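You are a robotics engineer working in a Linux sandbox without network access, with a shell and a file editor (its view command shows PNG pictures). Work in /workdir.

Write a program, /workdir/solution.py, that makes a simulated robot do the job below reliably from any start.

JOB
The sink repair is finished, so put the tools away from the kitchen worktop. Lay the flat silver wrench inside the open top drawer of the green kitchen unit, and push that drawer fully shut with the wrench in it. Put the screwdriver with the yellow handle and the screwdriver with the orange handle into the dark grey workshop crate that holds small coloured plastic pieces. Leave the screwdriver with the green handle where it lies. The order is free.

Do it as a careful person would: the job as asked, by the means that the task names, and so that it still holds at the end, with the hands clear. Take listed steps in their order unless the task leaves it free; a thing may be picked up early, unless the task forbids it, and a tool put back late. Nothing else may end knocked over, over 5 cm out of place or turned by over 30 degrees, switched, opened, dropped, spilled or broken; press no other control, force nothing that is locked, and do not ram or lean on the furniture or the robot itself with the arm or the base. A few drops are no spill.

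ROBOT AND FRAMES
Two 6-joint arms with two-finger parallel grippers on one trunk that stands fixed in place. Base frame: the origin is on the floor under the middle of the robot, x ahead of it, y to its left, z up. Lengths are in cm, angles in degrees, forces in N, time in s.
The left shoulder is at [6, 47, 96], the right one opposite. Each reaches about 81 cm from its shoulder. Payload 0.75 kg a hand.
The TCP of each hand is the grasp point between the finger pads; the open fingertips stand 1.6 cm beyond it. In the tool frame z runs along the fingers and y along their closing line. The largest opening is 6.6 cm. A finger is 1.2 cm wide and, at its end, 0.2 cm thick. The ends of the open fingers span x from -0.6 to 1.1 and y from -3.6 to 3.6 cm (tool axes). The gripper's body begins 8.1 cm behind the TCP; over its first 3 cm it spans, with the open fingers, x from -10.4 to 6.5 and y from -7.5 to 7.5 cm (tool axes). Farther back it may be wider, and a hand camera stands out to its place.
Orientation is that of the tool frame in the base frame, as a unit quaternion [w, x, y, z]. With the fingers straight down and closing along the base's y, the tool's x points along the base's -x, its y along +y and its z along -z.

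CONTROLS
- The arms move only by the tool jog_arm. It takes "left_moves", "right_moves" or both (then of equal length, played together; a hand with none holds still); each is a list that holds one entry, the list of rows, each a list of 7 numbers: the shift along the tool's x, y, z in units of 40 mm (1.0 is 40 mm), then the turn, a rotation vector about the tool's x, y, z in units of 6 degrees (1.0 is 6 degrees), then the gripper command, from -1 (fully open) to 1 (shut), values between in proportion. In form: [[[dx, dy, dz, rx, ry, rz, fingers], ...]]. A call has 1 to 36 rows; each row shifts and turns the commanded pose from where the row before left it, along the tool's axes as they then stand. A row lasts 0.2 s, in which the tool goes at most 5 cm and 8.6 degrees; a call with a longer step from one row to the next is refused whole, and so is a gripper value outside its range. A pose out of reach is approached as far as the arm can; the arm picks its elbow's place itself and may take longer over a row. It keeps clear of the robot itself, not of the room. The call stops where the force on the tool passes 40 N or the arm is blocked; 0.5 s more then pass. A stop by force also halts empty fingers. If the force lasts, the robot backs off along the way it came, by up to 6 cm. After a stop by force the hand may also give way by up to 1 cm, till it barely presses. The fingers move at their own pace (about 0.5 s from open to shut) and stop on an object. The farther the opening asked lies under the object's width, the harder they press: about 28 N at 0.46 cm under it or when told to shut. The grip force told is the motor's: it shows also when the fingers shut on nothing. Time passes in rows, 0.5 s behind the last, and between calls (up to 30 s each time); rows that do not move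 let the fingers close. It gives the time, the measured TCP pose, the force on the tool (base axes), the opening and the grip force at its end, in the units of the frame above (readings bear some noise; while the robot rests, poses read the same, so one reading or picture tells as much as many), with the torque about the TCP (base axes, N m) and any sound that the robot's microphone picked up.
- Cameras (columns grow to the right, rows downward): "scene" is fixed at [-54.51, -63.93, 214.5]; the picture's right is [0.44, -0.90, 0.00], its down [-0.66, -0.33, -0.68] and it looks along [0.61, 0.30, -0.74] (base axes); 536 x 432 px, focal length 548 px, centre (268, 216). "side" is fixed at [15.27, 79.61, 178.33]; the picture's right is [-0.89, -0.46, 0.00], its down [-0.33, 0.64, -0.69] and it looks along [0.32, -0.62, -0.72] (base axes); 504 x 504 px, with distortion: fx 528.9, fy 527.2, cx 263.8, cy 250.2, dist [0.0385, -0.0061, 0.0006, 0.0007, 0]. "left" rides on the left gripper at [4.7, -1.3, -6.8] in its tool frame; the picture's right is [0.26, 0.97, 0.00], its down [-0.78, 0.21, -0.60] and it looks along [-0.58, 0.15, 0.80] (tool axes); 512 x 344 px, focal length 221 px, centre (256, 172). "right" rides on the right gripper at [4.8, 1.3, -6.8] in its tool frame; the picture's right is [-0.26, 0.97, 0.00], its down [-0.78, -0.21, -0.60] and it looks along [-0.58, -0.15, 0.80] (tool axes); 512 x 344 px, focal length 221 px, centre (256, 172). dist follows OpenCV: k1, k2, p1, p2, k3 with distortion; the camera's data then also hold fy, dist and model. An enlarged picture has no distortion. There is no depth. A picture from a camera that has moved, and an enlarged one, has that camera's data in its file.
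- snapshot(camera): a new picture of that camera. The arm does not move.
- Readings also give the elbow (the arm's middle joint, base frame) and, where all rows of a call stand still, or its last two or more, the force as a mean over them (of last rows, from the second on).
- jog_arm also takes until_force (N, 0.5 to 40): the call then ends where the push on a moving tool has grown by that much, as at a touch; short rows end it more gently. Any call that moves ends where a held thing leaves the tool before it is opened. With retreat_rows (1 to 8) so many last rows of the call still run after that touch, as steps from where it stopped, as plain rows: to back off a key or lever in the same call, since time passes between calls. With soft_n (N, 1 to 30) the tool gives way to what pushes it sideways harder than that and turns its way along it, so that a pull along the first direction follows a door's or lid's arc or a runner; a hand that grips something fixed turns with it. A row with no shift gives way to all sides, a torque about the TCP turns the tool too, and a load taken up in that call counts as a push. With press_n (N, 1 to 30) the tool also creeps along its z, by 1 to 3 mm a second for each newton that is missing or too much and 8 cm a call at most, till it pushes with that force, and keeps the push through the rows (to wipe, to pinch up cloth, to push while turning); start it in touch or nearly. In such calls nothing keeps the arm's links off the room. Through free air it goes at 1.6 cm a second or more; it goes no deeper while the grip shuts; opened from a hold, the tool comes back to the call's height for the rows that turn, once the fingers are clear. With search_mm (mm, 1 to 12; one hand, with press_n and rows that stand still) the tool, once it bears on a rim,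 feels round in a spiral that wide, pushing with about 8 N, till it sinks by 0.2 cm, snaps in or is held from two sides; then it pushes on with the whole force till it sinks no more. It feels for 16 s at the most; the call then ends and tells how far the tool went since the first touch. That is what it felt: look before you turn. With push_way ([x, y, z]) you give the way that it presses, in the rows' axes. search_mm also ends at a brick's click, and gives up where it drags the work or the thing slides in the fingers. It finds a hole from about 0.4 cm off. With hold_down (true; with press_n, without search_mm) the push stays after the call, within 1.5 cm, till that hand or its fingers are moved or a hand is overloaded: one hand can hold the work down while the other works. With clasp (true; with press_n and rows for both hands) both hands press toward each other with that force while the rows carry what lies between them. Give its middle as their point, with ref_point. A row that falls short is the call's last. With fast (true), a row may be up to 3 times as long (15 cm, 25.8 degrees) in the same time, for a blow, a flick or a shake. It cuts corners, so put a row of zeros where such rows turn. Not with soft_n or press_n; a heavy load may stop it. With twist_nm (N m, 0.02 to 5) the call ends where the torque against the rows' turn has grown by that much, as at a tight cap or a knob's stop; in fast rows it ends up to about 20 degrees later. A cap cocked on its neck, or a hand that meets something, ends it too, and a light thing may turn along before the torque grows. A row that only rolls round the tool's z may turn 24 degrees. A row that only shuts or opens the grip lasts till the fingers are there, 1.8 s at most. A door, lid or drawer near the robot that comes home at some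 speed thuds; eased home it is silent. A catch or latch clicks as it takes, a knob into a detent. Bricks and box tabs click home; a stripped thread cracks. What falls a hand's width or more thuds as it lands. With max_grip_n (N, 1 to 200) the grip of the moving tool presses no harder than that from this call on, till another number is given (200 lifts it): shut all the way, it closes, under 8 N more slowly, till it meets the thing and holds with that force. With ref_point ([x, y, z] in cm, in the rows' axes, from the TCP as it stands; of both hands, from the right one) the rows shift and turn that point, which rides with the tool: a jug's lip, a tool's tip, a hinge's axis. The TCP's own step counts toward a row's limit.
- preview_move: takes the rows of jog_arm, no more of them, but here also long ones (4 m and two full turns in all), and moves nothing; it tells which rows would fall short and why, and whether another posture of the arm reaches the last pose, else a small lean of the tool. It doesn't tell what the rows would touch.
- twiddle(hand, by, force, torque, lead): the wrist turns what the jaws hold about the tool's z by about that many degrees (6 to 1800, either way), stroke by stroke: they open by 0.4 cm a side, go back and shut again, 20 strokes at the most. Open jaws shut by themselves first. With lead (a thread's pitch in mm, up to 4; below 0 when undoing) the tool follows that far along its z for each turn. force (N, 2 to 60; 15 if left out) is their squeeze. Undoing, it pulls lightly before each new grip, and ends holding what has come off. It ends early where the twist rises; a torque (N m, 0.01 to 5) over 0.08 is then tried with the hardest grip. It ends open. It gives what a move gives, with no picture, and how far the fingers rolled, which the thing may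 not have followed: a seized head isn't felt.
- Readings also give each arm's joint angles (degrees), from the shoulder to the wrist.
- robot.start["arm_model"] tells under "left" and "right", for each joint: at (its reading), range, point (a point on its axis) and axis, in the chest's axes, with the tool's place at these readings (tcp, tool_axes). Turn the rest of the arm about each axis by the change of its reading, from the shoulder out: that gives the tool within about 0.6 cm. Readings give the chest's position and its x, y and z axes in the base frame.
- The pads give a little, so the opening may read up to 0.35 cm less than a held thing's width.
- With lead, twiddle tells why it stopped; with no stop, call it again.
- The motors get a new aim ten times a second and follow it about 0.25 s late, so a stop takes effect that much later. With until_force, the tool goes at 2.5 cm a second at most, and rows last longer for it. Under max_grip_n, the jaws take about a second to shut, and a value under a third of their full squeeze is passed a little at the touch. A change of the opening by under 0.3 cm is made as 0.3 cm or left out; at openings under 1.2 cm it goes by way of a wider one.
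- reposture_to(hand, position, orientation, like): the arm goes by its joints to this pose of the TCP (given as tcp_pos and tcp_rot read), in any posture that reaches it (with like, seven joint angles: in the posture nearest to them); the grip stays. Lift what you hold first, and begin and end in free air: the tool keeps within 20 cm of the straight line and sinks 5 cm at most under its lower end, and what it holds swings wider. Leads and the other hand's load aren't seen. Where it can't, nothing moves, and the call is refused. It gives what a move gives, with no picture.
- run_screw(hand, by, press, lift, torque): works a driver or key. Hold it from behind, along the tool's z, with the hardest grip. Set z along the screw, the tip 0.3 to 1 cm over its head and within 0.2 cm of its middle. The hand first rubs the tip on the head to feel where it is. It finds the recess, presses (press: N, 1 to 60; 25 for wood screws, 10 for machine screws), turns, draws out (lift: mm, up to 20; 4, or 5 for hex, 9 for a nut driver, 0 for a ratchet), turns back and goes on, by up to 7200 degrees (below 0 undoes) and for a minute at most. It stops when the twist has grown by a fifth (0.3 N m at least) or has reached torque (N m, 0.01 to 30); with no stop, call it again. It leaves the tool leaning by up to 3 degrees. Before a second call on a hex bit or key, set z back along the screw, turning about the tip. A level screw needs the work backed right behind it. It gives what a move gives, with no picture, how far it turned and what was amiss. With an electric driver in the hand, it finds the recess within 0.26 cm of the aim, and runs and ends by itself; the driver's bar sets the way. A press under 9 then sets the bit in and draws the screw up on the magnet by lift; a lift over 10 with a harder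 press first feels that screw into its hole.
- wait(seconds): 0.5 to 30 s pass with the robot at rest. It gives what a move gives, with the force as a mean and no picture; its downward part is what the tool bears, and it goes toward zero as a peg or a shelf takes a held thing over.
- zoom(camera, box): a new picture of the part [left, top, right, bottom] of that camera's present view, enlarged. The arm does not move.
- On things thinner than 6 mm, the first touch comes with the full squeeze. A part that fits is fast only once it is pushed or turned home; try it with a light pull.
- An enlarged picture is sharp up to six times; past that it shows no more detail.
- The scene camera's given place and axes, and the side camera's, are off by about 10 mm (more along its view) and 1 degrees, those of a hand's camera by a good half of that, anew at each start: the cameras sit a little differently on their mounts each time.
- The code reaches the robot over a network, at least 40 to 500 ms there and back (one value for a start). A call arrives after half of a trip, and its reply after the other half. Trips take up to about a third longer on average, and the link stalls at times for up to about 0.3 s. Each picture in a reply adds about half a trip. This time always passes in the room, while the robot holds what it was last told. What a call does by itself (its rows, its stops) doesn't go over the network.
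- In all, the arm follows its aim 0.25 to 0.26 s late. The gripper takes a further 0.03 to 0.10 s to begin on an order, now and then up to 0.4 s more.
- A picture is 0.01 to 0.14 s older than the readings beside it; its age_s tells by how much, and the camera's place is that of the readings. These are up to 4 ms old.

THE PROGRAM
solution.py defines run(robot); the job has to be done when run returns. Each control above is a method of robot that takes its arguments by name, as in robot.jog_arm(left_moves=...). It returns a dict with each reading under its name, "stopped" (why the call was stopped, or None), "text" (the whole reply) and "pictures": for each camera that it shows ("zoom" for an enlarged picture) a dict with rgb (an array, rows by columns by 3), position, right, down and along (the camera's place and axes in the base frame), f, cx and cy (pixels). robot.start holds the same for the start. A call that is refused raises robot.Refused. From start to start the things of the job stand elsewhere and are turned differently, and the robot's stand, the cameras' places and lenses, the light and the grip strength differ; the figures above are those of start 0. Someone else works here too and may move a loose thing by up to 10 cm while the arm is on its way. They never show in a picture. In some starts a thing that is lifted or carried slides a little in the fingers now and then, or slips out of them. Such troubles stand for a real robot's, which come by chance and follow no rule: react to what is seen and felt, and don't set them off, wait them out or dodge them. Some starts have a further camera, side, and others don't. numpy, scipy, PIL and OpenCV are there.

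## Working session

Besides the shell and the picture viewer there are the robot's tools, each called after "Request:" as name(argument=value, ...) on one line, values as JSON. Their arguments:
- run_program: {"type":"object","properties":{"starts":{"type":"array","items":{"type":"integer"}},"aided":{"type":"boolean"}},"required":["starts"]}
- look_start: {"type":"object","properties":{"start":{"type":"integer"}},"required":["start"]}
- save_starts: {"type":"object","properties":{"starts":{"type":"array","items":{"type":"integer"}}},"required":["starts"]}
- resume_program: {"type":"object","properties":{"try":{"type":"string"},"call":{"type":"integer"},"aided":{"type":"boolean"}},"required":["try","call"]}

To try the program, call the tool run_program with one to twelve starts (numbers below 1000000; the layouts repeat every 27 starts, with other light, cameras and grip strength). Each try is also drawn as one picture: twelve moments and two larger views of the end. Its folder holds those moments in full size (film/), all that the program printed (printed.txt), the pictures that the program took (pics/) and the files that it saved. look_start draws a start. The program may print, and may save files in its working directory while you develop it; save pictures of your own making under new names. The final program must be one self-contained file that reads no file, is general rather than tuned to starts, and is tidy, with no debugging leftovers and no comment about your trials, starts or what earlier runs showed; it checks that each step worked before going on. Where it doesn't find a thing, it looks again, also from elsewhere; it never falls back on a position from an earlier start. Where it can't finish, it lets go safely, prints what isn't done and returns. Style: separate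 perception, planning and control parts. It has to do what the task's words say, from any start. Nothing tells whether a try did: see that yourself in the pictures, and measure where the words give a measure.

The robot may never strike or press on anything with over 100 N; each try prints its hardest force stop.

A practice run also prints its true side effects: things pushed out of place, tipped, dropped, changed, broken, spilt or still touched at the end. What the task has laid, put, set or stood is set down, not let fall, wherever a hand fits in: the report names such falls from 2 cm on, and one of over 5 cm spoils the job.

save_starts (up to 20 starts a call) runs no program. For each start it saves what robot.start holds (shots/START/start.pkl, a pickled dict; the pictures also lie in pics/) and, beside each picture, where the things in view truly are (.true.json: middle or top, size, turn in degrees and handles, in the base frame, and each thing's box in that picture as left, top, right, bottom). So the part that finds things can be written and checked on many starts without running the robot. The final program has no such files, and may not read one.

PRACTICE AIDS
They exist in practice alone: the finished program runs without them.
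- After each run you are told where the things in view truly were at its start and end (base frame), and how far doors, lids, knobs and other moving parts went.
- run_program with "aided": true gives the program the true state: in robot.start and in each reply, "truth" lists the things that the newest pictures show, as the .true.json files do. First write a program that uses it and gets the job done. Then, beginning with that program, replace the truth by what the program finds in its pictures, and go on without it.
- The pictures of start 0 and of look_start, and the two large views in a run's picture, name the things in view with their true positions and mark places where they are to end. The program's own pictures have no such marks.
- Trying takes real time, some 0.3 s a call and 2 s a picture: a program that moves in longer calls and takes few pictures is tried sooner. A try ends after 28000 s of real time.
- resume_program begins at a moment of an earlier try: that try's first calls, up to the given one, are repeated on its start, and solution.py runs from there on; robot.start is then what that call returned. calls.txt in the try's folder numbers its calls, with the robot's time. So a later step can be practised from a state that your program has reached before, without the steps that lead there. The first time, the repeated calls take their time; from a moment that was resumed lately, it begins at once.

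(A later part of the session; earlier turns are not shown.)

```bash
cd /workdir && cat dev/src/00_head.py dev/src/01_devlog.py dev/src/40_job.py | head -420
```

```text
"""Put the tools away: the wrench into the drawer, two screwdrivers into the crate.

The file has four parts: perception (pictures to places), planning (places to hand poses),
control (hand poses to robot calls) and the job, which strings them together.
Lengths are in cm and angles in degrees, in the base frame unless said otherwise.
"""
from contextlib import suppress
from dataclasses import dataclass, replace
from functools import partial

import cv2
import numpy as np
from scipy import ndimage, optimize
from scipy.spatial.transform import Rotation

# Sizes of the furniture and the things.
WORKTOP = 91.0                  # height of the worktop
SLAB = 3.0                      # its thickness
STRIP = 9.0                     # from its edge to the raised rim of the sink
LANE = 5.5                      # from its edge to where a falling thing is least likely to be lost
DRAWER_TOP, DRAWER_FLOOR = 87.6, 76.8
DRAWER_WIDTH, PANEL = 60.0, 1.9  # width and thickness of the drawer's front
DRAWER_WALL = 3.5               # from the drawer's outside to its inside
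PULL_HEIGHT, PULL_LENGTH = 80.5, 20.0
RECESS = 4.5                    # how far the shut front stands behind the worktop's edge
CRATE_SIZE, CRATE_RIM, CRATE_FLOOR = np.array([40.0, 30.0]), 103.1, 91.5
CRATE_TAPER, PIECE_HEIGHT = 0.5, 2.4
WRENCH_LENGTH, WRENCH_WIDTH, WRENCH_HEAD, WRENCH_THICKNESS = 21.1, 1.35, 2.3, 0.6
HANDLE_LENGTH, HANDLE_RADIUS = 9.0, 1.08
COLLAR_LENGTH, COLLAR_RADIUS, SHAFT_LENGTH = 2.1, 0.85, 6.9
BALANCE = -1.1                  # from the handle's middle to where a screwdriver balances

# Sizes of the robot.
FULL_OPENING, FINGERTIP = 6.6, 1.6
SAG = np.array([0.0, 0.0, -0.4])  # the loaded joints leave the hand this far from its reading
STAND_FRONT, STAND_SIDE, STAND_TOP = 18.0, 61.0, 84.0

UP = np.array([0.0, 0.0, 1.0])
AHEAD = np.array([1.0, 0.0, 0.0])


class Setback(Exception):
    """A step did not work out; the job may look again and retry."""


class OutOfReach(Setback):
    """No pose or way serves the purpose."""


class Missing(Setback):
    """A thorough search has not shown the thing."""


class Dropped(Setback):
    """The held thing has left the fingers of this hand."""

    def __init__(self, hand):
        super().__init__("it slipped out of the fingers")
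        self.hand = hand


def heading_vector(heading):
    """Level unit vector(s) pointing along a heading."""
    angle = np.radians(heading)
    return np.stack([np.cos(angle), np.sin(angle), np.zeros_like(angle)], axis=-1)


def heading_of(vector):
    return np.degrees(np.arctan2(vector[..., 1], vector[..., 0]))


def wrap(angle, period=360.0):
    return (angle + period / 2) % period - period / 2


def length(vector):
    return np.linalg.norm(vector, axis=-1)


def unit(vector):
    return vector / length(vector)[..., None]


def combinations(*axes):
    """Every combination of the given values, as one flat array for each axis."""
    return [grid.ravel() for grid in np.meshgrid(*axes, indexing="ij")]


def box_points(xs, ys, zs):
    return np.stack(combinations(xs, ys, zs), axis=-1)


def box_corners(size, height, taper=0.0):
    """Of a box that stands on the origin: the top corners anticlockwise, then those under them."""
    signs = np.array([[1, -1], [1, 1], [-1, 1], [-1, -1]])
    half = np.array(size) / 2
    return np.block([[signs * half, np.full((4, 1), height)], [signs * (half - taper), np.zeros((4, 1))]])


def placed(points, middles, headings):
    """A thing's own points at each of a batch of places and headings."""
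    along, across = heading_vector(headings)[:, None], heading_vector(headings + 90)[:, None]
    return middles[:, None] + points[:, :1] * along + points[:, 1:2] * across + points[:, 2:] * UP


CRATE_CORNERS = box_corners(CRATE_SIZE, CRATE_RIM - WORKTOP, CRATE_TAPER)


@dataclass
class Thing:
    """Something that lies level. A screwdriver's middle is that of its handle,
    and its heading points from the blade to the butt."""
    middle: np.ndarray
    heading: float
    score: float = 1.0

    @property
    def axes(self):
        return Rotation.from_euler("z", self.heading, degrees=True).as_matrix()

    def to_world(self, points):
        return self.middle + points @ self.axes.T

    def to_own(self, points):
        return (points - self.middle) @ self.axes


@dataclass
class Drawer:
    front: float    # x of the front's outer face
    middle: float   # y of its middle


@dataclass
class Zone:
    """A level rectangle in which to look for a thing, and about which heading it has if known."""
    low: np.ndarray     # least x and y
    high: np.ndarray
    height: float
    heading: float = None
    admits: object = None   # points -> whether they count, where not all of the rectangle does

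    @classmethod
    def around(cls, point, reach, height, heading=None, admits=None):
        return cls(point[:2] - reach, point[:2] + reach, height, heading, admits)

    @property
    def doubt(self):
        """How much hidden parts count against a fit: little where the thing was seen before."""
        return 0.5 if self.heading is None else 0.1

    def holds(self, points):
        inside = ((points[..., :2] >= self.low) & (points[..., :2] <= self.high)).all(-1)
        return inside if self.admits is None else inside & self.admits(points)


@dataclass
class Pose:
    """Place and axes of a hand's TCP; both may hold a batch of poses."""
    position: np.ndarray
    rotation: np.ndarray

    def __getitem__(self, index):
        return Pose(self.position[index], self.rotation[index])

    def shifted(self, offset):
        return Pose(self.position + offset, self.rotation)

    def carry(self, points):
        """Where points that ride with the tool are."""
        return self.position[..., None, :] + points @ np.swapaxes(self.rotation, -1, -2)

    def towards(self, goal, fractions):
        """Poses at these fractions of the straight way to the goal."""
        fractions = np.asarray(fractions, float)[:, None]
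        turn = Rotation.from_matrix(self.rotation.T @ goal.rotation).as_rotvec()
        return Pose(self.position + fractions * (goal.position - self.position),
                    self.rotation @ Rotation.from_rotvec(fractions * turn).as_matrix())

    def distance(self, goal):
        """Length and angle of the way to the goal."""
        turn = Rotation.from_matrix(self.rotation.T @ goal.rotation).magnitude()
        return length(goal.position - self.position), np.degrees(turn)


import pickle, time  #DEV
class _Log:  #DEV
    def __init__(s): s.lines = []; s.pics = []; s.tag = ''; s.truth = None; s.views = {}; s.best = 0.  #DEV
    def __call__(s, *a):  #DEV
        with np.printoptions(precision=2, suppress=True, linewidth=200): s.lines.append(' '.join(('%.2f' % x) if isinstance(x, float) else str(x) for x in a))  #DEV
    def jog(s, side, rows, options, r, res):  #DEV
        if 'truth' in r: s.truth = r['truth']  #DEV
        extra = [l for l in r['text'].split('\n') if not l.startswith(('left', 'right', 'chest', 'clock', 'stops so'))]  #DEV
        s('    jog', r['clock'], side[0], len(rows), {k: v for k, v in options.items() if k != 'push_way' and v != 200} or '', r[side + '_tcp_pos'], 'F', r[side + '_contact_force'], 'w', r[side + '_width'], 'g%.0f' % r[side + '_grasp_force'], 'res %.1f' % res, extra or '')  #DEV
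    def pic(s, r, readings):  #DEV
        if 'truth' in r: s.truth = r['truth']  #DEV
        s.pics.append((s.tag, r['pictures'], r.get('truth'), {k: v for k, v in readings.items() if k not in ('pictures', 'text', 'truth', 'arm_model')})); return r  #DEV
    def view(s, v, hand):  #DEV
        s('  view', len(s.pics) - 1, s.tag, hand.side, 'play', Rotation.from_matrix(hand.arm.play).as_rotvec(degrees=True), 'mount', (v.position - hand.pose.position) @ hand.pose.rotation); s.views[len(s.pics) - 1] = (v.position, v.axes, np.packbits(v.hidden))  #DEV
    def save(s):  #DEV
        open('log.txt', 'w').write('\n'.join(s.lines) + '\n'); pickle.dump((s.pics, s.views), open('pics.pkl', 'wb'))  #DEV
LOG = _Log()  #DEV


# ======================================================================================
# The job
# ======================================================================================

@dataclass(frozen=True)
class Tool:
    """How to find, grip and carry one of the tools."""
    name: str
    find: object        # (view, zone) -> Thing or None
    plan_grasp: object  # (arm, room, thing) -> Grasp or None
    outline: object     # grasp -> its points in tool axes
    widths: tuple       # least and greatest opening of a good grip
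    opening: float      # with which the fingers come down
    squeeze: float      # force with which it is carried
    lift: float         # how far it goes straight up before it is carried off
    period: float       # 180 if its two ends need not be told apart


WRENCH = Tool("wrench", find_wrench, plan_wrench_grasp, held_wrench_points, (0.8, 2.5), 4.0, 40, 3.8, 180)
SCREWDRIVERS = [Tool(f"{colour} screwdriver", partial(find_screwdriver, colour=colour),
                     plan_screwdriver_grasp, held_screwdriver_points, (1.7, 2.7), 5.2, 7, 1.5, 360)
                for colour in ("orange", "yellow")]


class Job:
    """The right hand serves the drawer and the left one the crate."""

    def __init__(self, robot):
        self.link = Link(robot)
        self.left, self.right = Hand(self.link, "left"), Hand(self.link, "right")
        pictures = robot.start["pictures"]
        self.cameras = {hand: HandCamera(pictures[hand.side]) for hand in (self.left, self.right)}
        scene = View.of(pictures["scene"])
        self.scene_axes = levelling_turn(scene, 1.0) @ scene.axes
        self.scene_error = np.zeros(3)  # places as the scene camera sees them, less the left hand's
        self.room = Room(np.inf)
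        self.clutter = None
        self.loads = {}     # for each hand, the tool and the grasp that it took last
        self.last_held = {}  # for each tool that was lifted, where the fingers last had it
        self.in_place = set()   # tools that were last seen in their places, or lost right over them
        self.laid = set()       # those of them that were set down there

    # ---- looking

    def overview(self):
        view = View.of(self.link.picture("scene"))
        return replace(view, position=view.position - self.scene_error, axes=self.scene_axes)

    def glance(self, hand):
        """The view from where the hand is."""
        self.open(hand)
        picture = self.link.picture(hand.side)
        view, hand.arm.play = self.cameras[hand].view(picture, hand.read_pose, self.room.crate)
        LOG.view(view, hand)  #DEV
        return view

    def look(self, hand, target, distance=31.0, swing=0.0):
        """The view of a target from above; it also tells where the edge is for this hand."""
        self.open(hand)
        self.travel(hand, plan_look(hand.arm, self.room, target, distance, swing))
        view = self.glance(hand)
        edge, clarity = find_edge(view, self.room.edge, 3.5)
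        if clarity > 0.45:
            self.room.edge = edge
        return view

    def search(self, hand, name, find, guess, spots, distance):
        """Look at the guess and at each spot, then again from the sides, till `find` tells of something."""
        targets = spots if guess is None else [guess] + spots
        for swing in (0, 35, -35):
            for target in targets:
                try:
                    found = find(self.look(hand, target, distance, swing))
                except OutOfReach:
                    continue
                LOG('search', name, target, found, LOG.best)  #DEV
                if found is not None:
                    return found
        raise Missing(f"the {name} is not to be seen")

    def worktop(self, *hands):
        """The part of the worktop that one of these hands might reach."""
        shoulders = np.array([hand.arm.shoulder[:2] for hand in hands])
        return Zone(np.array([self.room.edge - 1, -110]), np.array([self.room.edge + 33, 110]), WORKTOP,
                    admits=lambda points: length(points[..., None, :2] - shoulders).min(-1) < 81)

    def home_of(self, tool):
        """The floor of the drawer or the crate."""
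        room = self.room
        if tool is WRENCH:
            middle = np.array([room.edge - 28, room.drawer.middle])
            return Zone.around(middle, 30, DRAWER_FLOOR,
                               admits=lambda points: room.depth_in_drawer(points) > DRAWER_WALL + 1)
        return Zone.around(room.crate.middle, 25, CRATE_FLOOR + PIECE_HEIGHT / 2,
                           admits=lambda points: room.depth_in_crate(points) > 1)

    def spot(self, tool, view):
        """Where the view shows the tool: on the worktop or, once it has been lifted, in its home."""
        room = self.room
        hands = [self.right] if tool is WRENCH else [self.left, self.right]
        things = [tool.find(view.without_crate(room.crate, 0.5), self.worktop(*hands))]
        if tool in self.last_held:
            if tool is WRENCH:
                view = view.without(box_points([room.edge - 1, room.edge + 40], [-130, 0], [WORKTOP - SLAB, WORKTOP]))
            things.append(tool.find(view, self.home_of(tool)))
        return max(filter(None, things), key=lambda thing: thing.score, default=None)

    def locate(self, hand, tool, guess=None):
        """Where the tool lies, as the hand's camera sees it from near by."""
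        LOG.tag = 'locate ' + tool.name  #DEV
        room, y = self.room, hand.arm.shoulder[1]
        shares = (0.7, 1.1, 0.3, -0.1) if tool is WRENCH else (0.3, -0.1, 0.7, 1.1)
        spots = [np.array([room.edge + 8, share * y, WORKTOP]) for share in shares]
        if tool in self.last_held:
            spots.insert(0, np.array([*self.last_held[tool].middle[:2], WORKTOP]))
            spots.insert(1, np.array([room.edge - 10, room.drawer.middle + 8, DRAWER_FLOOR])
                         if tool is WRENCH else room.crate.middle)
        guess = guess or self.spot(tool, self.overview())

        def agree(first, second):
            return first is not None and second is not None and length(first.middle - second.middle) < 6

        def find(view):
            thing = self.spot(tool, view)
            if thing is None or agree(thing, guess):
                return thing
            again = self.spot(tool, self.look(hand, thing.middle, swing=12))
            return again if agree(again, thing) else None

        thing = self.search(hand, tool.name, find, guess and guess.middle, spots, 31.0)
        if self.is_in_place(tool, thing):
            self.in_place.add(tool)
        else:
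            self.in_place.discard(tool)
        return thing

    def survey(self):
        """Find the worktop's edge and the crate, and let each camera see its fingers against the wall."""
        LOG.tag = 'survey'  #DEV
        scene = self.overview()
        edge, clarity = find_edge(scene, 60.0, 25.0)
        for hand in (self.left, self.right):
            if clarity < 0.3:
                edge, clarity = find_edge(self.glance(hand), 60.0, 25.0)
        if clarity < 0.3:
            raise Setback("the worktop is not to be seen")
        self.room.edge = edge
        self.room.crate = find_crate(scene, self.worktop(self.left))
        LOG('survey', edge, clarity, self.room.crate)  #DEV
        for hand in (self.left, self.right):
            self.travel(hand, plan_rest(hand.arm, 58, -25 * np.sign(hand.arm.shoulder[1])))
            self.glance(hand)
            self.park(hand)

    def survey_drawer(self):
        """Find the open drawer, then look at it again with its nearer end in full view."""
        LOG.tag = 'drawer'  #DEV
        hand, room = self.right, self.room
        y = hand.arm.shoulder[1]
        find = partial(find_drawer, zone=self.before_unit())
        spots = [np.array([room.edge - 18, y + aside, DRAWER_TOP]) for aside in (-13, -33, 7)]
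        room.drawer = drawer = self.search(hand, "open drawer", find, None, spots, 45.0)
        target = np.array([drawer.front + 10, drawer.middle + 14, DRAWER_TOP])
        if length(target - spots[0]) > 6:
            room.drawer = find(self.look(hand, target, 45.0)) or drawer
        LOG('drawer', room.drawer)  #DEV

    def before_unit(self):
        """Where the front of an open drawer may be."""
        y = self.right.arm.shoulder[1]
        return Zone(np.array([self.room.edge - 45, y - 60]), np.array([self.room.edge - 6, y + 30]), DRAWER_TOP)

    def survey_crate(self, scenes, tool, thing):
        """The scene camera sees the crate best; a tool that the left hand has just located
        tells how far off that camera is. The hand's own view adds to the map of the pieces."""
        LOG.tag = 'crate'  #DEV
        hand, room = self.left, self.room
        for scene in scenes:
            twin = tool.find(scene.without_crate(room.crate, 0.5), Zone.around(thing.middle, 3.2, WORKTOP))
            LOG('twin', twin, LOG.best)  #DEV
            if twin is not None and twin.score > 0.66 and abs(wrap(twin.heading - thing.heading)) < 8:
                error = twin.middle - thing.middle
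                self.scene_error = self.scene_error + error
                scenes = [replace(scene, position=scene.position - error) for scene in scenes]
                break
        sightings = [(scene, find_crate(scene, self.worktop(hand))) for scene in scenes]
        sightings = sorted((pair for pair in sightings if pair[1]), key=lambda pair: pair[1].score)
        LOG('scene error', self.scene_error, [pair[1] for pair in sightings])  #DEV
        if sightings:
            room.crate = sightings[-1][1]
            view = self.look(hand, room.crate.middle - 5 * AHEAD, 38.0)
            crate = find_crate(view, Zone.around(room.crate.middle, 3.0, WORKTOP, room.crate.heading))
            LOG('hand crate', crate)  #DEV
            self.clutter = Clutter(*([(view, crate)] if crate else []), sightings[-1])
            return

        def find(view):
            crate = find_crate(view, self.worktop(hand))
            return crate and (crate, Clutter((view, crate)))

        spots = [np.array([room.edge + 10, hand.arm.shoulder[1] + aside, WORKTOP]) for aside in (0, -20, 20)]
        room.crate, self.clutter = self.search(hand, "crate", find, None, spots, 42.0)

    def crate_has_moved(self):
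        """Tells whether the scene camera sees the crate elsewhere now, and takes note of where."""
        LOG.tag = 'watch'  #DEV
        scene, crate = self.overview(), self.room.crate
        there = find_crate(scene, Zone.around(crate.middle, 1.0, WORKTOP, crate.heading))
        if there is not None and there.score > crate.score - 0.15:
            return False
        now = find_crate(scene, Zone.around(crate.middle, 13.0, WORKTOP))
        LOG('watch', crate, there, now)  #DEV
        if now is None or there is not None and now.score < there.score + 0.12:
            return False
        self.room.crate = replace(now, heading=crate.heading + wrap(now.heading - crate.heading, 180))
        return True
```

```bash
cd /workdir && sed -n 218,501p dev/src/40_job.py
```

```text
        return True

    # ---- moving

    def open(self, hand):
        if not hand.is_open:
            hand.set_opening(FULL_OPENING)

    def travel(self, hand, goal, within=1.0):
        """Take the empty hand clear of everything to the goal."""
        *vias, _ = plan_route(hand.arm, self.room, hand.pose, goal, gripper_points(hand.opening))
        for pose in vias:
            hand.move(pose, within=1.5)
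        hand.move(goal, within=within)

    def carry(self, hand, goal):
        """Take the loaded hand to the goal in one smooth move."""
        tool, grasp = self.loads[hand]
        outline = np.vstack([gripper_points(hand.opening), tool.outline(grasp)])
        for pace in (2.5, 1.5, 1.0, 1.0, 1.0):
            route = plan_route(hand.arm, self.room, hand.pose, goal, outline, loaded=True)
            LOG('carry', *[pose.position for pose in route])  #DEV
            if hand.follow(route, pace):
                return hand.move(goal, within=1.5)
        raise Setback("the hand met something on its way")

    def park(self, hand):
        rest = plan_rest(hand.arm)
        if hand.pose.distance(rest)[0] > 4:
            self.travel(hand, rest, within=2.0)

    def approach(self, hand, tool, thing):
        """Bring the open hand over the thing and see that it still lies there. The near view
        tells best where it is sideways, but not lengthways."""
        confirmed = False
        for _ in range(5):
            grasp = tool.plan_grasp(hand.arm, self.room, thing)
            if grasp is None:
                raise OutOfReach(f"the {tool.name} is out of reach")
            LOG('grasp', tool.name, thing, 'pitch', grasp.pitch, 'skew', grasp.skew, 'cost', grasp.cost, grasp.pose.position)  #DEV
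            self.travel(hand, grasp.hover, within=0.7)
            LOG.tag = 'hover ' + tool.name  #DEV
            floor = WORKTOP if thing.middle[2] > WORKTOP else DRAWER_FLOOR
            seen = tool.find(self.glance(hand), Zone.around(thing.middle, 3.5, floor, thing.heading))
            LOG('hover saw', seen, seen and thing.to_own(seen.middle), LOG.best)  #DEV
            if seen is not None:
                along, across, _ = thing.to_own(seen.middle)
                turn = wrap(seen.heading - thing.heading, tool.period)
                if abs(across) < 1.8 and abs(turn) < 10 and (confirmed or abs(along) < 2.8):
                    seen.middle -= along * heading_vector(thing.heading + turn)
                    grasp = tool.plan_grasp(hand.arm, self.room, seen) or grasp
                    if hand.pose.distance(grasp.hover)[1] > 15:
                        self.travel(hand, grasp.hover, within=0.7)
                    return grasp
            if confirmed:
                return grasp
            before, thing = thing, self.locate(hand, tool, thing)
            confirmed = length(thing.middle - before.middle) < 1.2
        raise Setback(f"the {tool.name} is not where it was seen")

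    def take(self, hand, tool, grasp, slack=0.0):
        """From the hover, feel for the ground (up to `slack` cm high) and grip the tool."""
        hand.set_opening(tool.opening + abs(grasp.skew) / 20)
        hand.move(grasp.pose.shifted(2.6 * UP), pace=1.0, within=0.5)
        hand.move(grasp.pose.shifted((0.9 + slack) * UP), pace=0.6, within=0.5)
        hand.press(-UP, 3, most=1.8 + slack)
        LOG('touch', hand.pose.position - grasp.pose.position)  #DEV
        if hand.pose.position[2] - grasp.pose.position[2] > 1.2 + slack:
            raise Setback("the fingers came down on something")
        if not hand.grip(*tool.widths):
            raise Setback(f"the fingers missed the {tool.name}")
        LOG('grip', hand.opening)  #DEV
        self.loads[hand] = tool, grasp
        self.note_load(hand)

    def lift(self, hand):
        """Take the load off the ground. A round handle is held lightly, so that it is not
        squeezed away if it slips."""
        tool, _ = self.loads[hand]
        hand.ease(tool.squeeze)
        hand.rise(tool.lift)

    def note_load(self, hand):
        """Remember where the hand has its load now, or has just lost it."""
        tool, grasp = self.loads[hand]
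        self.last_held[tool] = Thing(hand.pose.carry(grasp.middle[None])[0],
                                     heading_of(hand.pose.rotation @ grasp.axis))

    def note_loss(self, hand):
        tool, _ = self.loads[hand]
        self.note_load(hand)
        if self.home_of(tool).holds(self.last_held[tool].middle):
            self.in_place.add(tool)

    def lay(self, hand, rest, slack):
        """Lower the load till it rests, at `rest` or up to `slack` cm higher, and let go."""
        hand.move(rest.shifted((slack + 0.6) * UP), pace=2.0, within=0.6)
        with suppress(Dropped):     # this near the ground it is as good as laid
            if not hand.press(-UP, 3, most=slack + 2.5):
                raise Setback("there is nothing under the load")
            LOG('laid', hand.pose.position - rest.position)  #DEV
            hand.release(1.0)
        self.note_load(hand)

    def put(self, hand, tool, entry, rest, slack):
        """Lay the load down in its home and back out."""
        self.lay(hand, rest, slack)
        self.laid.add(tool)
        self.in_place.add(tool)
        hand.rise(3.0)
        hand.move(entry, pace=1.5, within=2.0)

    def confirm(self, hand, tool):
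        """See that the tool lies where it was laid, or at least in its home."""
        LOG.tag = 'check ' + tool.name  #DEV
        spot = self.last_held[tool]
        zone = Zone.around(spot.middle, 4.0, self.home_of(tool).height, spot.heading)
        seen = tool.find(self.look(hand, spot.middle), zone)
        LOG('check', spot, seen, LOG.best)  #DEV
        if seen is None and not self.is_in_place(tool, self.locate(hand, tool)):
            self.laid.discard(tool)
            raise Setback(f"the {tool.name} did not stay in its place")

    def settle(self, hand, tool, thing, slack):
        """A tool that fell into its home is taken up again and set down properly."""
        grasp = self.approach(hand, tool, thing)
        self.take(hand, tool, grasp, slack)
        self.lift(hand)
        self.put(hand, tool, grasp.hover, grasp.pose, slack + 0.6)

    def recover(self, hand):
        """Get the hand free and empty after a setback; a load goes back where it lay."""
        try:
            if hand.held_width is not None:
                rest = self.loads[hand][1].pose
                self.carry(hand, rest.shifted(3 * UP))
                self.lay(hand, rest, 0.5)
            if self.room.gaps(hand.pose.carry(gripper_points(hand.opening))).min() < 3:
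                hand.set_opening(min(hand.opening + 1.0, FULL_OPENING))
                hand.rise(4.0)
        except Setback as setback:
            print(f"While clearing the {hand.side} hand: {setback}.")

    # ---- the steps

    def is_in_place(self, tool, thing):
        return thing.middle[2] < WORKTOP if tool is WRENCH else self.room.depth_in_crate(thing.middle) > 0

    def rake(self, hand, wrench):
        """Draw the wrench nearer, where the fingers can close square on it; tells where it lies then."""
        poses = plan_rake(hand.arm, self.room, wrench)
        if poses is None:
            return wrench
        hover, start, end = poses
        LOG('rake', start.position, end.position, hand.arm.reserve(start))  #DEV
        self.travel(hand, hover, within=0.7)
        hand.set_opening(RAKE_OPENING)
        hand.move(start.shifted(1.2 * UP), pace=0.6, within=0.5)
        hand.press(-UP, 3, most=2.0)
        hand.drag(end)
        hand.rise(4.0)
        return self.locate(hand, WRENCH, replace(wrench, middle=wrench.middle + end.position - start.position))

    def fetch_wrench(self, hand):
        if self.room.drawer is None:
            self.survey_drawer()
        wrench = self.locate(hand, WRENCH)
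        if self.is_in_place(WRENCH, wrench):
            return self.settle(hand, WRENCH, wrench, 0.0)
        grasp = plan_wrench_grasp(hand.arm, self.room, wrench)
        if grasp is None or abs(grasp.skew) > 12:
            wrench = self.rake(hand, wrench)
        grasp = self.approach(hand, WRENCH, wrench)
        top, rest = plan_drawer_placement(hand.arm, self.room, grasp)
        self.take(hand, WRENCH, grasp)
        self.lift(hand)
        self.carry(hand, top)
        self.put(hand, WRENCH, top, rest, 1.0)

    def shut_drawer(self):
        hand, room = self.right, self.room
        above, before, home = plan_drawer_push(hand.arm, room)
        self.travel(hand, above)
        hand.set_opening(0.0)
        hand.move(before, pace=2.0)
        clicks = self.link.clicks
        try:
            hand.follow([home.shifted(-3 * AHEAD)], pace=0.7)
            for force in (7, 14, 22, 30):
                hand.press(AHEAD, force, most=max(home.position[0] - hand.pose.position[0], 0) + 2.5)
                gap = home.position[0] - hand.pose.position[0]
                LOG('pushed', force, gap, self.link.clicks - clicks)  #DEV
                if gap < 1.5 and self.link.clicks > clicks:
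                    break
        finally:
            hand.move(hand.pose.shifted(-min(14.0, hand.pose.position[0] - before.position[0]) * AHEAD), pace=2.0, within=2.0)
            hand.move(hand.pose.shifted(16 * UP), within=2.0)
        LOG.tag = 'shut'  #DEV
        view = self.look(hand, np.array([room.edge - 12, room.drawer.middle + 14, DRAWER_TOP]), 45.0)
        if gap > 1.5 or find_drawer(view, self.before_unit()) is not None:
            raise Setback("the drawer is still open")
        room.drawer = None

    def relay(self, tool, thing):
        """The right hand shifts the screwdriver along the worktop into the left one's reach."""
        hand = self.right
        self.park(self.left)
        grasp = self.approach(hand, tool, self.locate(hand, tool, thing))
        rest = plan_relay(hand.arm, self.left.arm, self.room, grasp)
        LOG('relay', rest.position, heading_of(rest.rotation @ grasp.axis), 'roll', np.degrees(np.arcsin(rest.rotation[2, 1])))  #DEV
        self.take(hand, tool, grasp)
        rest = rest.shifted((hand.pose.position - grasp.pose.position) * UP)
        hand.move(rest.shifted(0.4 * UP), pace=0.8, within=0.7)
        self.lay(hand, rest, 0.0)
        hand.rise(3.0)
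        self.park(hand)
        return self.last_held[tool]

    def fetch_screwdriver(self, hand, tool):
        room = self.room
        self.park(self.right)
        self.park(hand)
        scene = self.overview()
        thing = self.locate(hand, tool, self.spot(tool, scene))
        if self.is_in_place(tool, thing):
            return self.settle(hand, tool, thing, 1.5)
        grasp = tool.plan_grasp(hand.arm, room, thing)
        if (grasp is None or grasp.cost > 4.5) and thing.middle[1] < 8:
            thing = self.relay(tool, thing)
            scene = self.overview()
            thing = self.locate(hand, tool, thing)
        self.survey_crate([self.overview(), scene], tool, thing)
        grasp = self.approach(hand, tool, thing)
        self.crate_has_moved()
        entry, rest = plan_crate_placement(hand.arm, room, grasp, self.clutter)
        self.take(hand, tool, grasp)
        hand.move(plan_draw_in(hand.arm, room, hand.pose, grasp), pace=0.8, within=0.5)
        self.lift(hand)
        self.carry(hand, entry)
        if self.crate_has_moved():
            entry, rest = plan_crate_placement(hand.arm, room, grasp, self.clutter)
            self.carry(hand, entry)
        self.put(hand, tool, entry, rest, PIECE_HEIGHT)

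    def stow(self, tool):
        hand = self.right if tool is WRENCH else self.left
        if tool not in self.laid:
            self.fetch_wrench(hand) if tool is WRENCH else self.fetch_screwdriver(hand, tool)
        self.confirm(hand, tool)

    def attempt(self, aim, step, tries=6):
        while tries > 0:
            try:
                LOG('=====', aim)  #DEV
                step()
                return True
            except Setback as setback:
                print(f"While trying to {aim}: {setback}.")
                LOG('SETBACK', setback)  #DEV
                tries -= 3 if isinstance(setback, Missing) else 2 if isinstance(setback, OutOfReach) else 1
                if isinstance(setback, Dropped):
                    self.note_loss(setback.hand)
                for hand in (self.left, self.right):
                    self.recover(hand)
        print(f"Not done: {aim}.")
        return False


def run(robot):
    try: _run(robot)  #DEV
    finally: LOG.save()  #DEV
def _run(robot):  #DEV
    LOG.truth = robot.start.get('truth'); LOG.pic(robot.start, robot.start)  #DEV
    job = Job(robot)
    if not job.attempt("find the worktop", job.survey):
        return
    job.attempt("lay the wrench in the drawer", partial(job.stow, WRENCH))
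    if WRENCH in job.in_place:
        job.attempt("shut the drawer", job.shut_drawer)
    for tool in SCREWDRIVERS:
        job.attempt(f"put the {tool.name} into the crate", partial(job.stow, tool))
    for hand in (job.left, job.right):
        job.attempt(f"take the {hand.side} hand clear", partial(job.park, hand))
    LOG.tag = 'end'; job.overview()  #DEV
```

Request:
run_program(starts=[151,156,167,178])

```text
start 151: the program ran to its end; ended at 373 s after 214 calls; force stops 0; side effects: none; picture: runs/025_start151/film.png
truly, at the start (base frame, cm): ten millimeter wrench middle [63.6, -36.6, 91.3], turned -125.0 degrees; top kitchen unit drawer inside top [54.8, -72.9, 76.8], turned -90.0 degrees; top kitchen unit drawer middle [48.2, -72.9, 78.7], slid to 32.0 (shut 0.0, open 47.5); screwdriver middle [52.0, -5.3, 92.1], turned 82.0 degrees; scrap crate middle [80.7, 49.2, 97.0], turned 1.0 degrees; screwdriver middle [52.0, 15.7, 92.1], turned 82.0 degrees; failed print middle [66.3, 55.4, 92.6], turned 84.0 degrees; failed print middle [67.3, 48.8, 92.6], turned 161.0 degrees; failed print middle [65.2, 60.1, 92.6], turned -3.0 degrees
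truly, at the end (base frame, cm): ten millimeter wrench middle [76.1, -64.4, 77.0], turned -179.0 degrees; top kitchen unit drawer middle [80.2, -72.9, 78.7], slid to -0.0 (shut 0.0, open 47.5); screwdriver middle [73.5, 57.1, 92.6], turned 81.0 degrees; scrap crate middle [80.7, 49.2, 97.0], turned 1.0 degrees; screwdriver middle [71.4, 50.6, 92.6], turned 77.0 degrees; failed print middle [67.3, 48.8, 92.6], turned 161.0 degrees; failed print middle [66.5, 55.2, 92.6], turned 85.0 degrees; failed print middle [65.3, 60.5, 92.6], turned -6.0 degrees
truly, parts that move: top kitchen unit drawer slides from 0 (shut) to 475 (open) mm: 320 at the start, 0 to 320.6 on the way, -0 at the end; toaster cancel button slides from 0 (shut) to 2 (open) mm: -0 at the start, -0 to -0 on the way, -0 at the end; toaster browning dial turns from 0 (shut) to 250 (open) degrees: 100 at the start, 100 to 100 on the way, 100 at the end; toaster lever slides from 0 (shut) to 76 (open) mm: -0 at the start, -0 to -0 on the way, -0 at the end
While trying to put the orange screwdriver into the crate: it slipped out of the fingers.

start 156: the program ran to its end; ended at 313 s after 204 calls; force stops 0; side effects: none; picture: runs/025_start156/film.png
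truly, at the start (base frame, cm): ten millimeter wrench middle [74.9, -36.1, 91.5], turned 176.0 degrees; top kitchen unit drawer inside top [54.8, -72.9, 76.8], turned -90.0 degrees; top kitchen unit drawer middle [48.2, -72.9, 78.7], slid to 32.0 (shut 0.0, open 47.5); screwdriver middle [52.0, -5.3, 92.1], turned 82.0 degrees; scrap crate middle [75.6, 39.5, 97.2], turned 173.0 degrees; screwdriver middle [52.0, 15.7, 92.1], turned 82.0 degrees; failed print middle [59.8, 44.9, 92.8], turned 145.0 degrees; failed print middle [60.8, 50.2, 92.7], turned -5.0 degrees; failed print middle [60.9, 40.1, 92.8], turned 44.0 degrees; failed print middle [61.5, 31.4, 92.9], turned 114.0 degrees; failed print middle [65.4, 48.7, 92.7], turned -2.0 degrees; failed print middle [67.9, 41.7, 92.8], turned -24.0 degrees
truly, at the end (base frame, cm): ten millimeter wrench middle [75.4, -62.0, 77.0], turned 128.0 degrees; top kitchen unit drawer middle [80.2, -72.9, 78.7], slid to 0.0 (shut 0.0, open 47.5); screwdriver middle [67.9, 37.2, 93.7], turned 86.0 degrees; scrap crate middle [75.6, 39.5, 97.2], turned 173.0 degrees; screwdriver middle [68.8, 39.2, 92.8], turned -118.0 degrees; failed print middle [59.8, 44.9, 92.8], turned 145.0 degrees; failed print middle [60.8, 50.2, 92.7], turned -5.0 degrees; failed print middle [60.8, 40.1, 92.8], turned 44.0 degrees; failed print middle [61.5, 31.4, 92.9], turned 114.0 degrees; failed print middle [65.4, 48.7, 92.7], turned -2.0 degrees; failed print middle [68.1, 42.1, 92.8], turned -22.0 degrees
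truly, parts that move: top kitchen unit drawer slides from 0 (shut) to 475 (open) mm: 320 at the start, 0 to 320.1 on the way, 0 at the end; second kitchen unit drawer slides from 0 (shut) to 475 (open) mm: 0 at the start, 0 to 0 on the way, 0 at the end; toaster browning dial turns from 0 (shut) to 250 (open) degrees: 100 at the start, 100 to 100 on the way, 100 at the end; toaster lever slides from 0 (shut) to 76 (open) mm: -0 at the start, -0 to -0 on the way, -0 at the end

start 167: the program ran to its end; ended at 323 s after 194 calls; force stops 1, the hardest at 40 N; side effects: none; picture: runs/025_start167/film.png
truly, at the start (base frame, cm): ten millimeter wrench middle [63.1, -40.8, 91.3], turned -123.0 degrees; top kitchen unit drawer inside top [54.8, -72.8, 76.8], turned -90.0 degrees; top kitchen unit drawer middle [48.2, -72.8, 78.7], slid to 32.0 (shut 0.0, open 47.5); screwdriver middle [52.0, -5.3, 92.1], turned 82.0 degrees; scrap crate middle [72.8, 42.4, 97.2], turned -176.0 degrees; screwdriver middle [52.0, 15.7, 92.1], turned 82.0 degrees; failed print middle [56.2, 44.7, 92.8], turned 156.0 degrees; failed print middle [56.1, 50.1, 92.7], turned 6.0 degrees; failed print middle [58.2, 40.2, 92.8], turned 56.0 degrees; failed print middle [61.0, 49.4, 92.7], turned 9.0 degrees; failed print middle [60.5, 31.7, 92.9], turned 126.0 degrees; failed print middle [64.8, 43.1, 92.8], turned -13.0 degrees; failed print middle [66.9, 47.8, 92.7], turned -64.0 degrees; failed print middle [67.4, 53.1, 92.7], turned -80.0 degrees; failed print middle [66.3, 34.1, 92.9], turned -53.0 degrees
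truly, at the end (base frame, cm): ten millimeter wrench middle [75.6, -64.6, 77.0], turned 177.0 degrees; top kitchen unit drawer middle [80.2, -72.8, 78.7], slid to 0.0 (shut 0.0, open 47.5); screwdriver middle [66.3, 44.8, 95.0], turned -89.0 degrees; scrap crate middle [72.8, 42.4, 97.2], turned -176.0 degrees; screwdriver middle [66.3, 39.0, 93.5], turned -30.0 degrees; failed print middle [56.2, 44.7, 92.8], turned 156.0 degrees; failed print middle [56.1, 50.1, 92.7], turned 6.0 degrees; failed print middle [58.2, 40.2, 92.8], turned 56.0 degrees; failed print middle [61.0, 49.4, 92.7], turned 9.0 degrees; failed print middle [60.5, 31.7, 92.9], turned 126.0 degrees; failed print middle [64.9, 43.1, 92.8], turned -14.0 degrees; failed print middle [66.9, 47.8, 92.7], turned -64.0 degrees; failed print middle [67.4, 53.1, 92.7], turned -80.0 degrees; failed print middle [66.3, 34.1, 92.9], turned -53.0 degrees
truly, parts that move: top kitchen unit drawer slides from 0 (shut) to 475 (open) mm: 320 at the start, -0 to 320 on the way, 0 at the end; toaster cancel button slides from 0 (shut) to 2 (open) mm: -0 at the start, -0 to -0 on the way, -0 at the end; second kitchen unit drawer slides from 0 (shut) to 475 (open) mm: 0 at the start, 0 to 0 on the way, 0 at the end; toaster lever slides from 0 (shut) to 76 (open) mm: -0 at the start, -0 to -0 on the way, -0 at the end

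start 178: the program ran to its end; ended at 294 s after 184 calls; force stops 1, the hardest at 40 N; side effects: none; picture: runs/025_start178/film.png
truly, at the start (base frame, cm): ten millimeter wrench middle [63.6, -36.6, 91.3], turned -125.0 degrees; top kitchen unit drawer inside top [54.8, -72.9, 76.8], turned -90.0 degrees; top kitchen unit drawer middle [48.2, -72.9, 78.7], slid to 32.0 (shut 0.0, open 47.5); screwdriver middle [52.0, -5.3, 92.1], turned 82.0 degrees; scrap crate middle [80.7, 49.2, 97.0], turned 1.0 degrees; screwdriver middle [52.0, 15.7, 92.1], turned 82.0 degrees; failed print middle [66.3, 55.4, 92.6], turned 84.0 degrees; failed print middle [67.3, 48.8, 92.6], turned 161.0 degrees; failed print middle [66.7, 39.6, 92.6], turned 80.0 degrees; failed print middle [65.2, 60.1, 92.6], turned -3.0 degrees
truly, at the end (base frame, cm): ten millimeter wrench middle [75.8, -65.2, 77.0], turned -179.0 degrees; top kitchen unit drawer middle [80.2, -72.9, 78.7], slid to 0.0 (shut 0.0, open 47.5); screwdriver middle [72.5, 55.9, 92.6], turned 74.0 degrees; scrap crate middle [80.7, 49.2, 97.0], turned 1.0 degrees; screwdriver middle [73.0, 50.0, 94.5], turned 12.0 degrees; failed print middle [67.3, 48.8, 92.6], turned 161.0 degrees; failed print middle [66.7, 39.6, 92.6], turned 80.0 degrees; failed print middle [66.4, 55.4, 92.6], turned 83.0 degrees; failed print middle [65.2, 60.2, 92.6], turned -4.0 degrees
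truly, parts that move: top kitchen unit drawer slides from 0 (shut) to 475 (open) mm: 320 at the start, 0 to 320 on the way, 0 at the end; toaster browning dial turns from 0 (shut) to 250 (open) degrees: 100 at the start, 100 to 100 on the way, 100 at the end; second kitchen unit drawer slides from 0 (shut) to 475 (open) mm: 0 at the start, 0 to 0 on the way, 0 at the end; third kitchen unit drawer slides from 0 (shut) to 475 (open) mm: 0 at the start, 0 to 0 on the way, 0 at the end; toaster lever slides from 0 (shut) to 76 (open) mm: -0 at the start, -0 to -0 on the way, -0 at the end
```

```bash
cd /workdir && cat dev/lg.py; grep -n -i -E "=====|SETBACK|carry|grip |laid|check|left the" runs/025_start151/log.txt | cut -c1-260
```

```text
# python3 dev/lg.py RUN START [before] : non-jog lines, plus jog lines before setbacks and with sounds
import sys,glob,re
d=glob.glob(f'/workdir/runs/{int(sys.argv[1]):03d}_start{sys.argv[2]}')[0]; B=int(sys.argv[3]) if len(sys.argv)>3 else 4
L=open(d+'/log.txt').read().splitlines(); keep=set()
for i,l in enumerate(L):
    if not l.startswith(('    jog','  view')): keep.add(i)
    if 'SETBACK' in l or 'thud' in l or 'stopped' in l: keep|=set(range(max(i-B,0),i+1))
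for i in sorted(keep):
    l=L[i].replace('Thing(middle=array(','').replace('heading=','h').replace('score=','s').replace('np.float64','').replace(' screwdriver','')
    l=re.sub(r'(\d+\.\d\d)\d+',r'\1',l); l=re.sub(r'\s+',' ',l); print(i,l[:170])
1:===== find the worktop
9:===== lay the wrench in the drawer
32:grip 1.31
36:carry [ 61.3  -37.11  96.32] [ 61.3  -59.55  96.32] [ 61.3  -59.55  96.71] [ 43.75 -65.16  96.71]
47:laid [-0.01 -0.18 -0.61]
56:  view 8 check wrench right play [ 2.38 -0.44  0.84] mount [ 4.15  1.43 -6.86]
57:check Thing(middle=array([ 43.85, -65.85,  76.52]), heading=np.float64(-89.87995663829642), score=1.0) Thing(middle=array([ 44.46, -64.61,  77.1 ]), heading=np.float64(89.46476436010357), score=np.float64(0.8217139985423965)) 0.82
58:===== shut the drawer
78:===== put the orange screwdriver into the crate
103:grip 2.14
111:carry [ 62.05  32.64 110.18] [ 76.58  46.47 110.18]
112:    jog 160.70 l 19  [60.33, 23.43, 102.31] F [9.1, -5.1, 4.5] w 0.00 g4 res 9.4 ['stopped in row 5 (left hand): the held thing left the tool; the commanded pose is now the measured one']
113:SETBACK it slipped out of the fingers
114:===== put the orange screwdriver into the crate
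144:grip 2.14
149:carry [ 63.46  35.48 113.96] [ 74.71  49.57 109.96]
159:laid [0.6  0.05 0.68]
168:  view 23 check orange screwdriver left play [ 1.99 -2.04  1.67] mount [ 4.04 -1.63 -6.86]
169:check Thing(middle=array([76.75, 49.06, 93.66]), heading=np.float64(-17.50427757397279), score=1.0) Thing(middle=array([74.71, 49.07, 93.78]), heading=np.float64(-13.3065287658832), score=np.float64(0.5791072399295562)) 0.58
170:===== put the yellow screwdriver into the crate
193:grip 2.14
199:laid [0.1  0.32 0.07]
232:grip 2.16
239:carry [61.2   6.33 95.  ] [61.2  25.94 95.  ] [ 61.2   25.94 110.19] [ 75.39  55.36 110.19]
252:laid [0.5  0.27 0.82]
260:  view 35 check yellow screwdriver left play [ 1.04 -0.93 -0.08] mount [ 4.04 -1.62 -6.87]
261:check Thing(middle=array([77.46, 55.72, 93.83]), heading=np.float64(-2.057582126586886), score=1.0) Thing(middle=array([76.09, 56.16, 93.78]), heading=np.float64(-8.018009045359634), score=np.float64(0.7262211905585395)) 0.73
262:===== take the left hand clear
264:===== take the right hand clear
```

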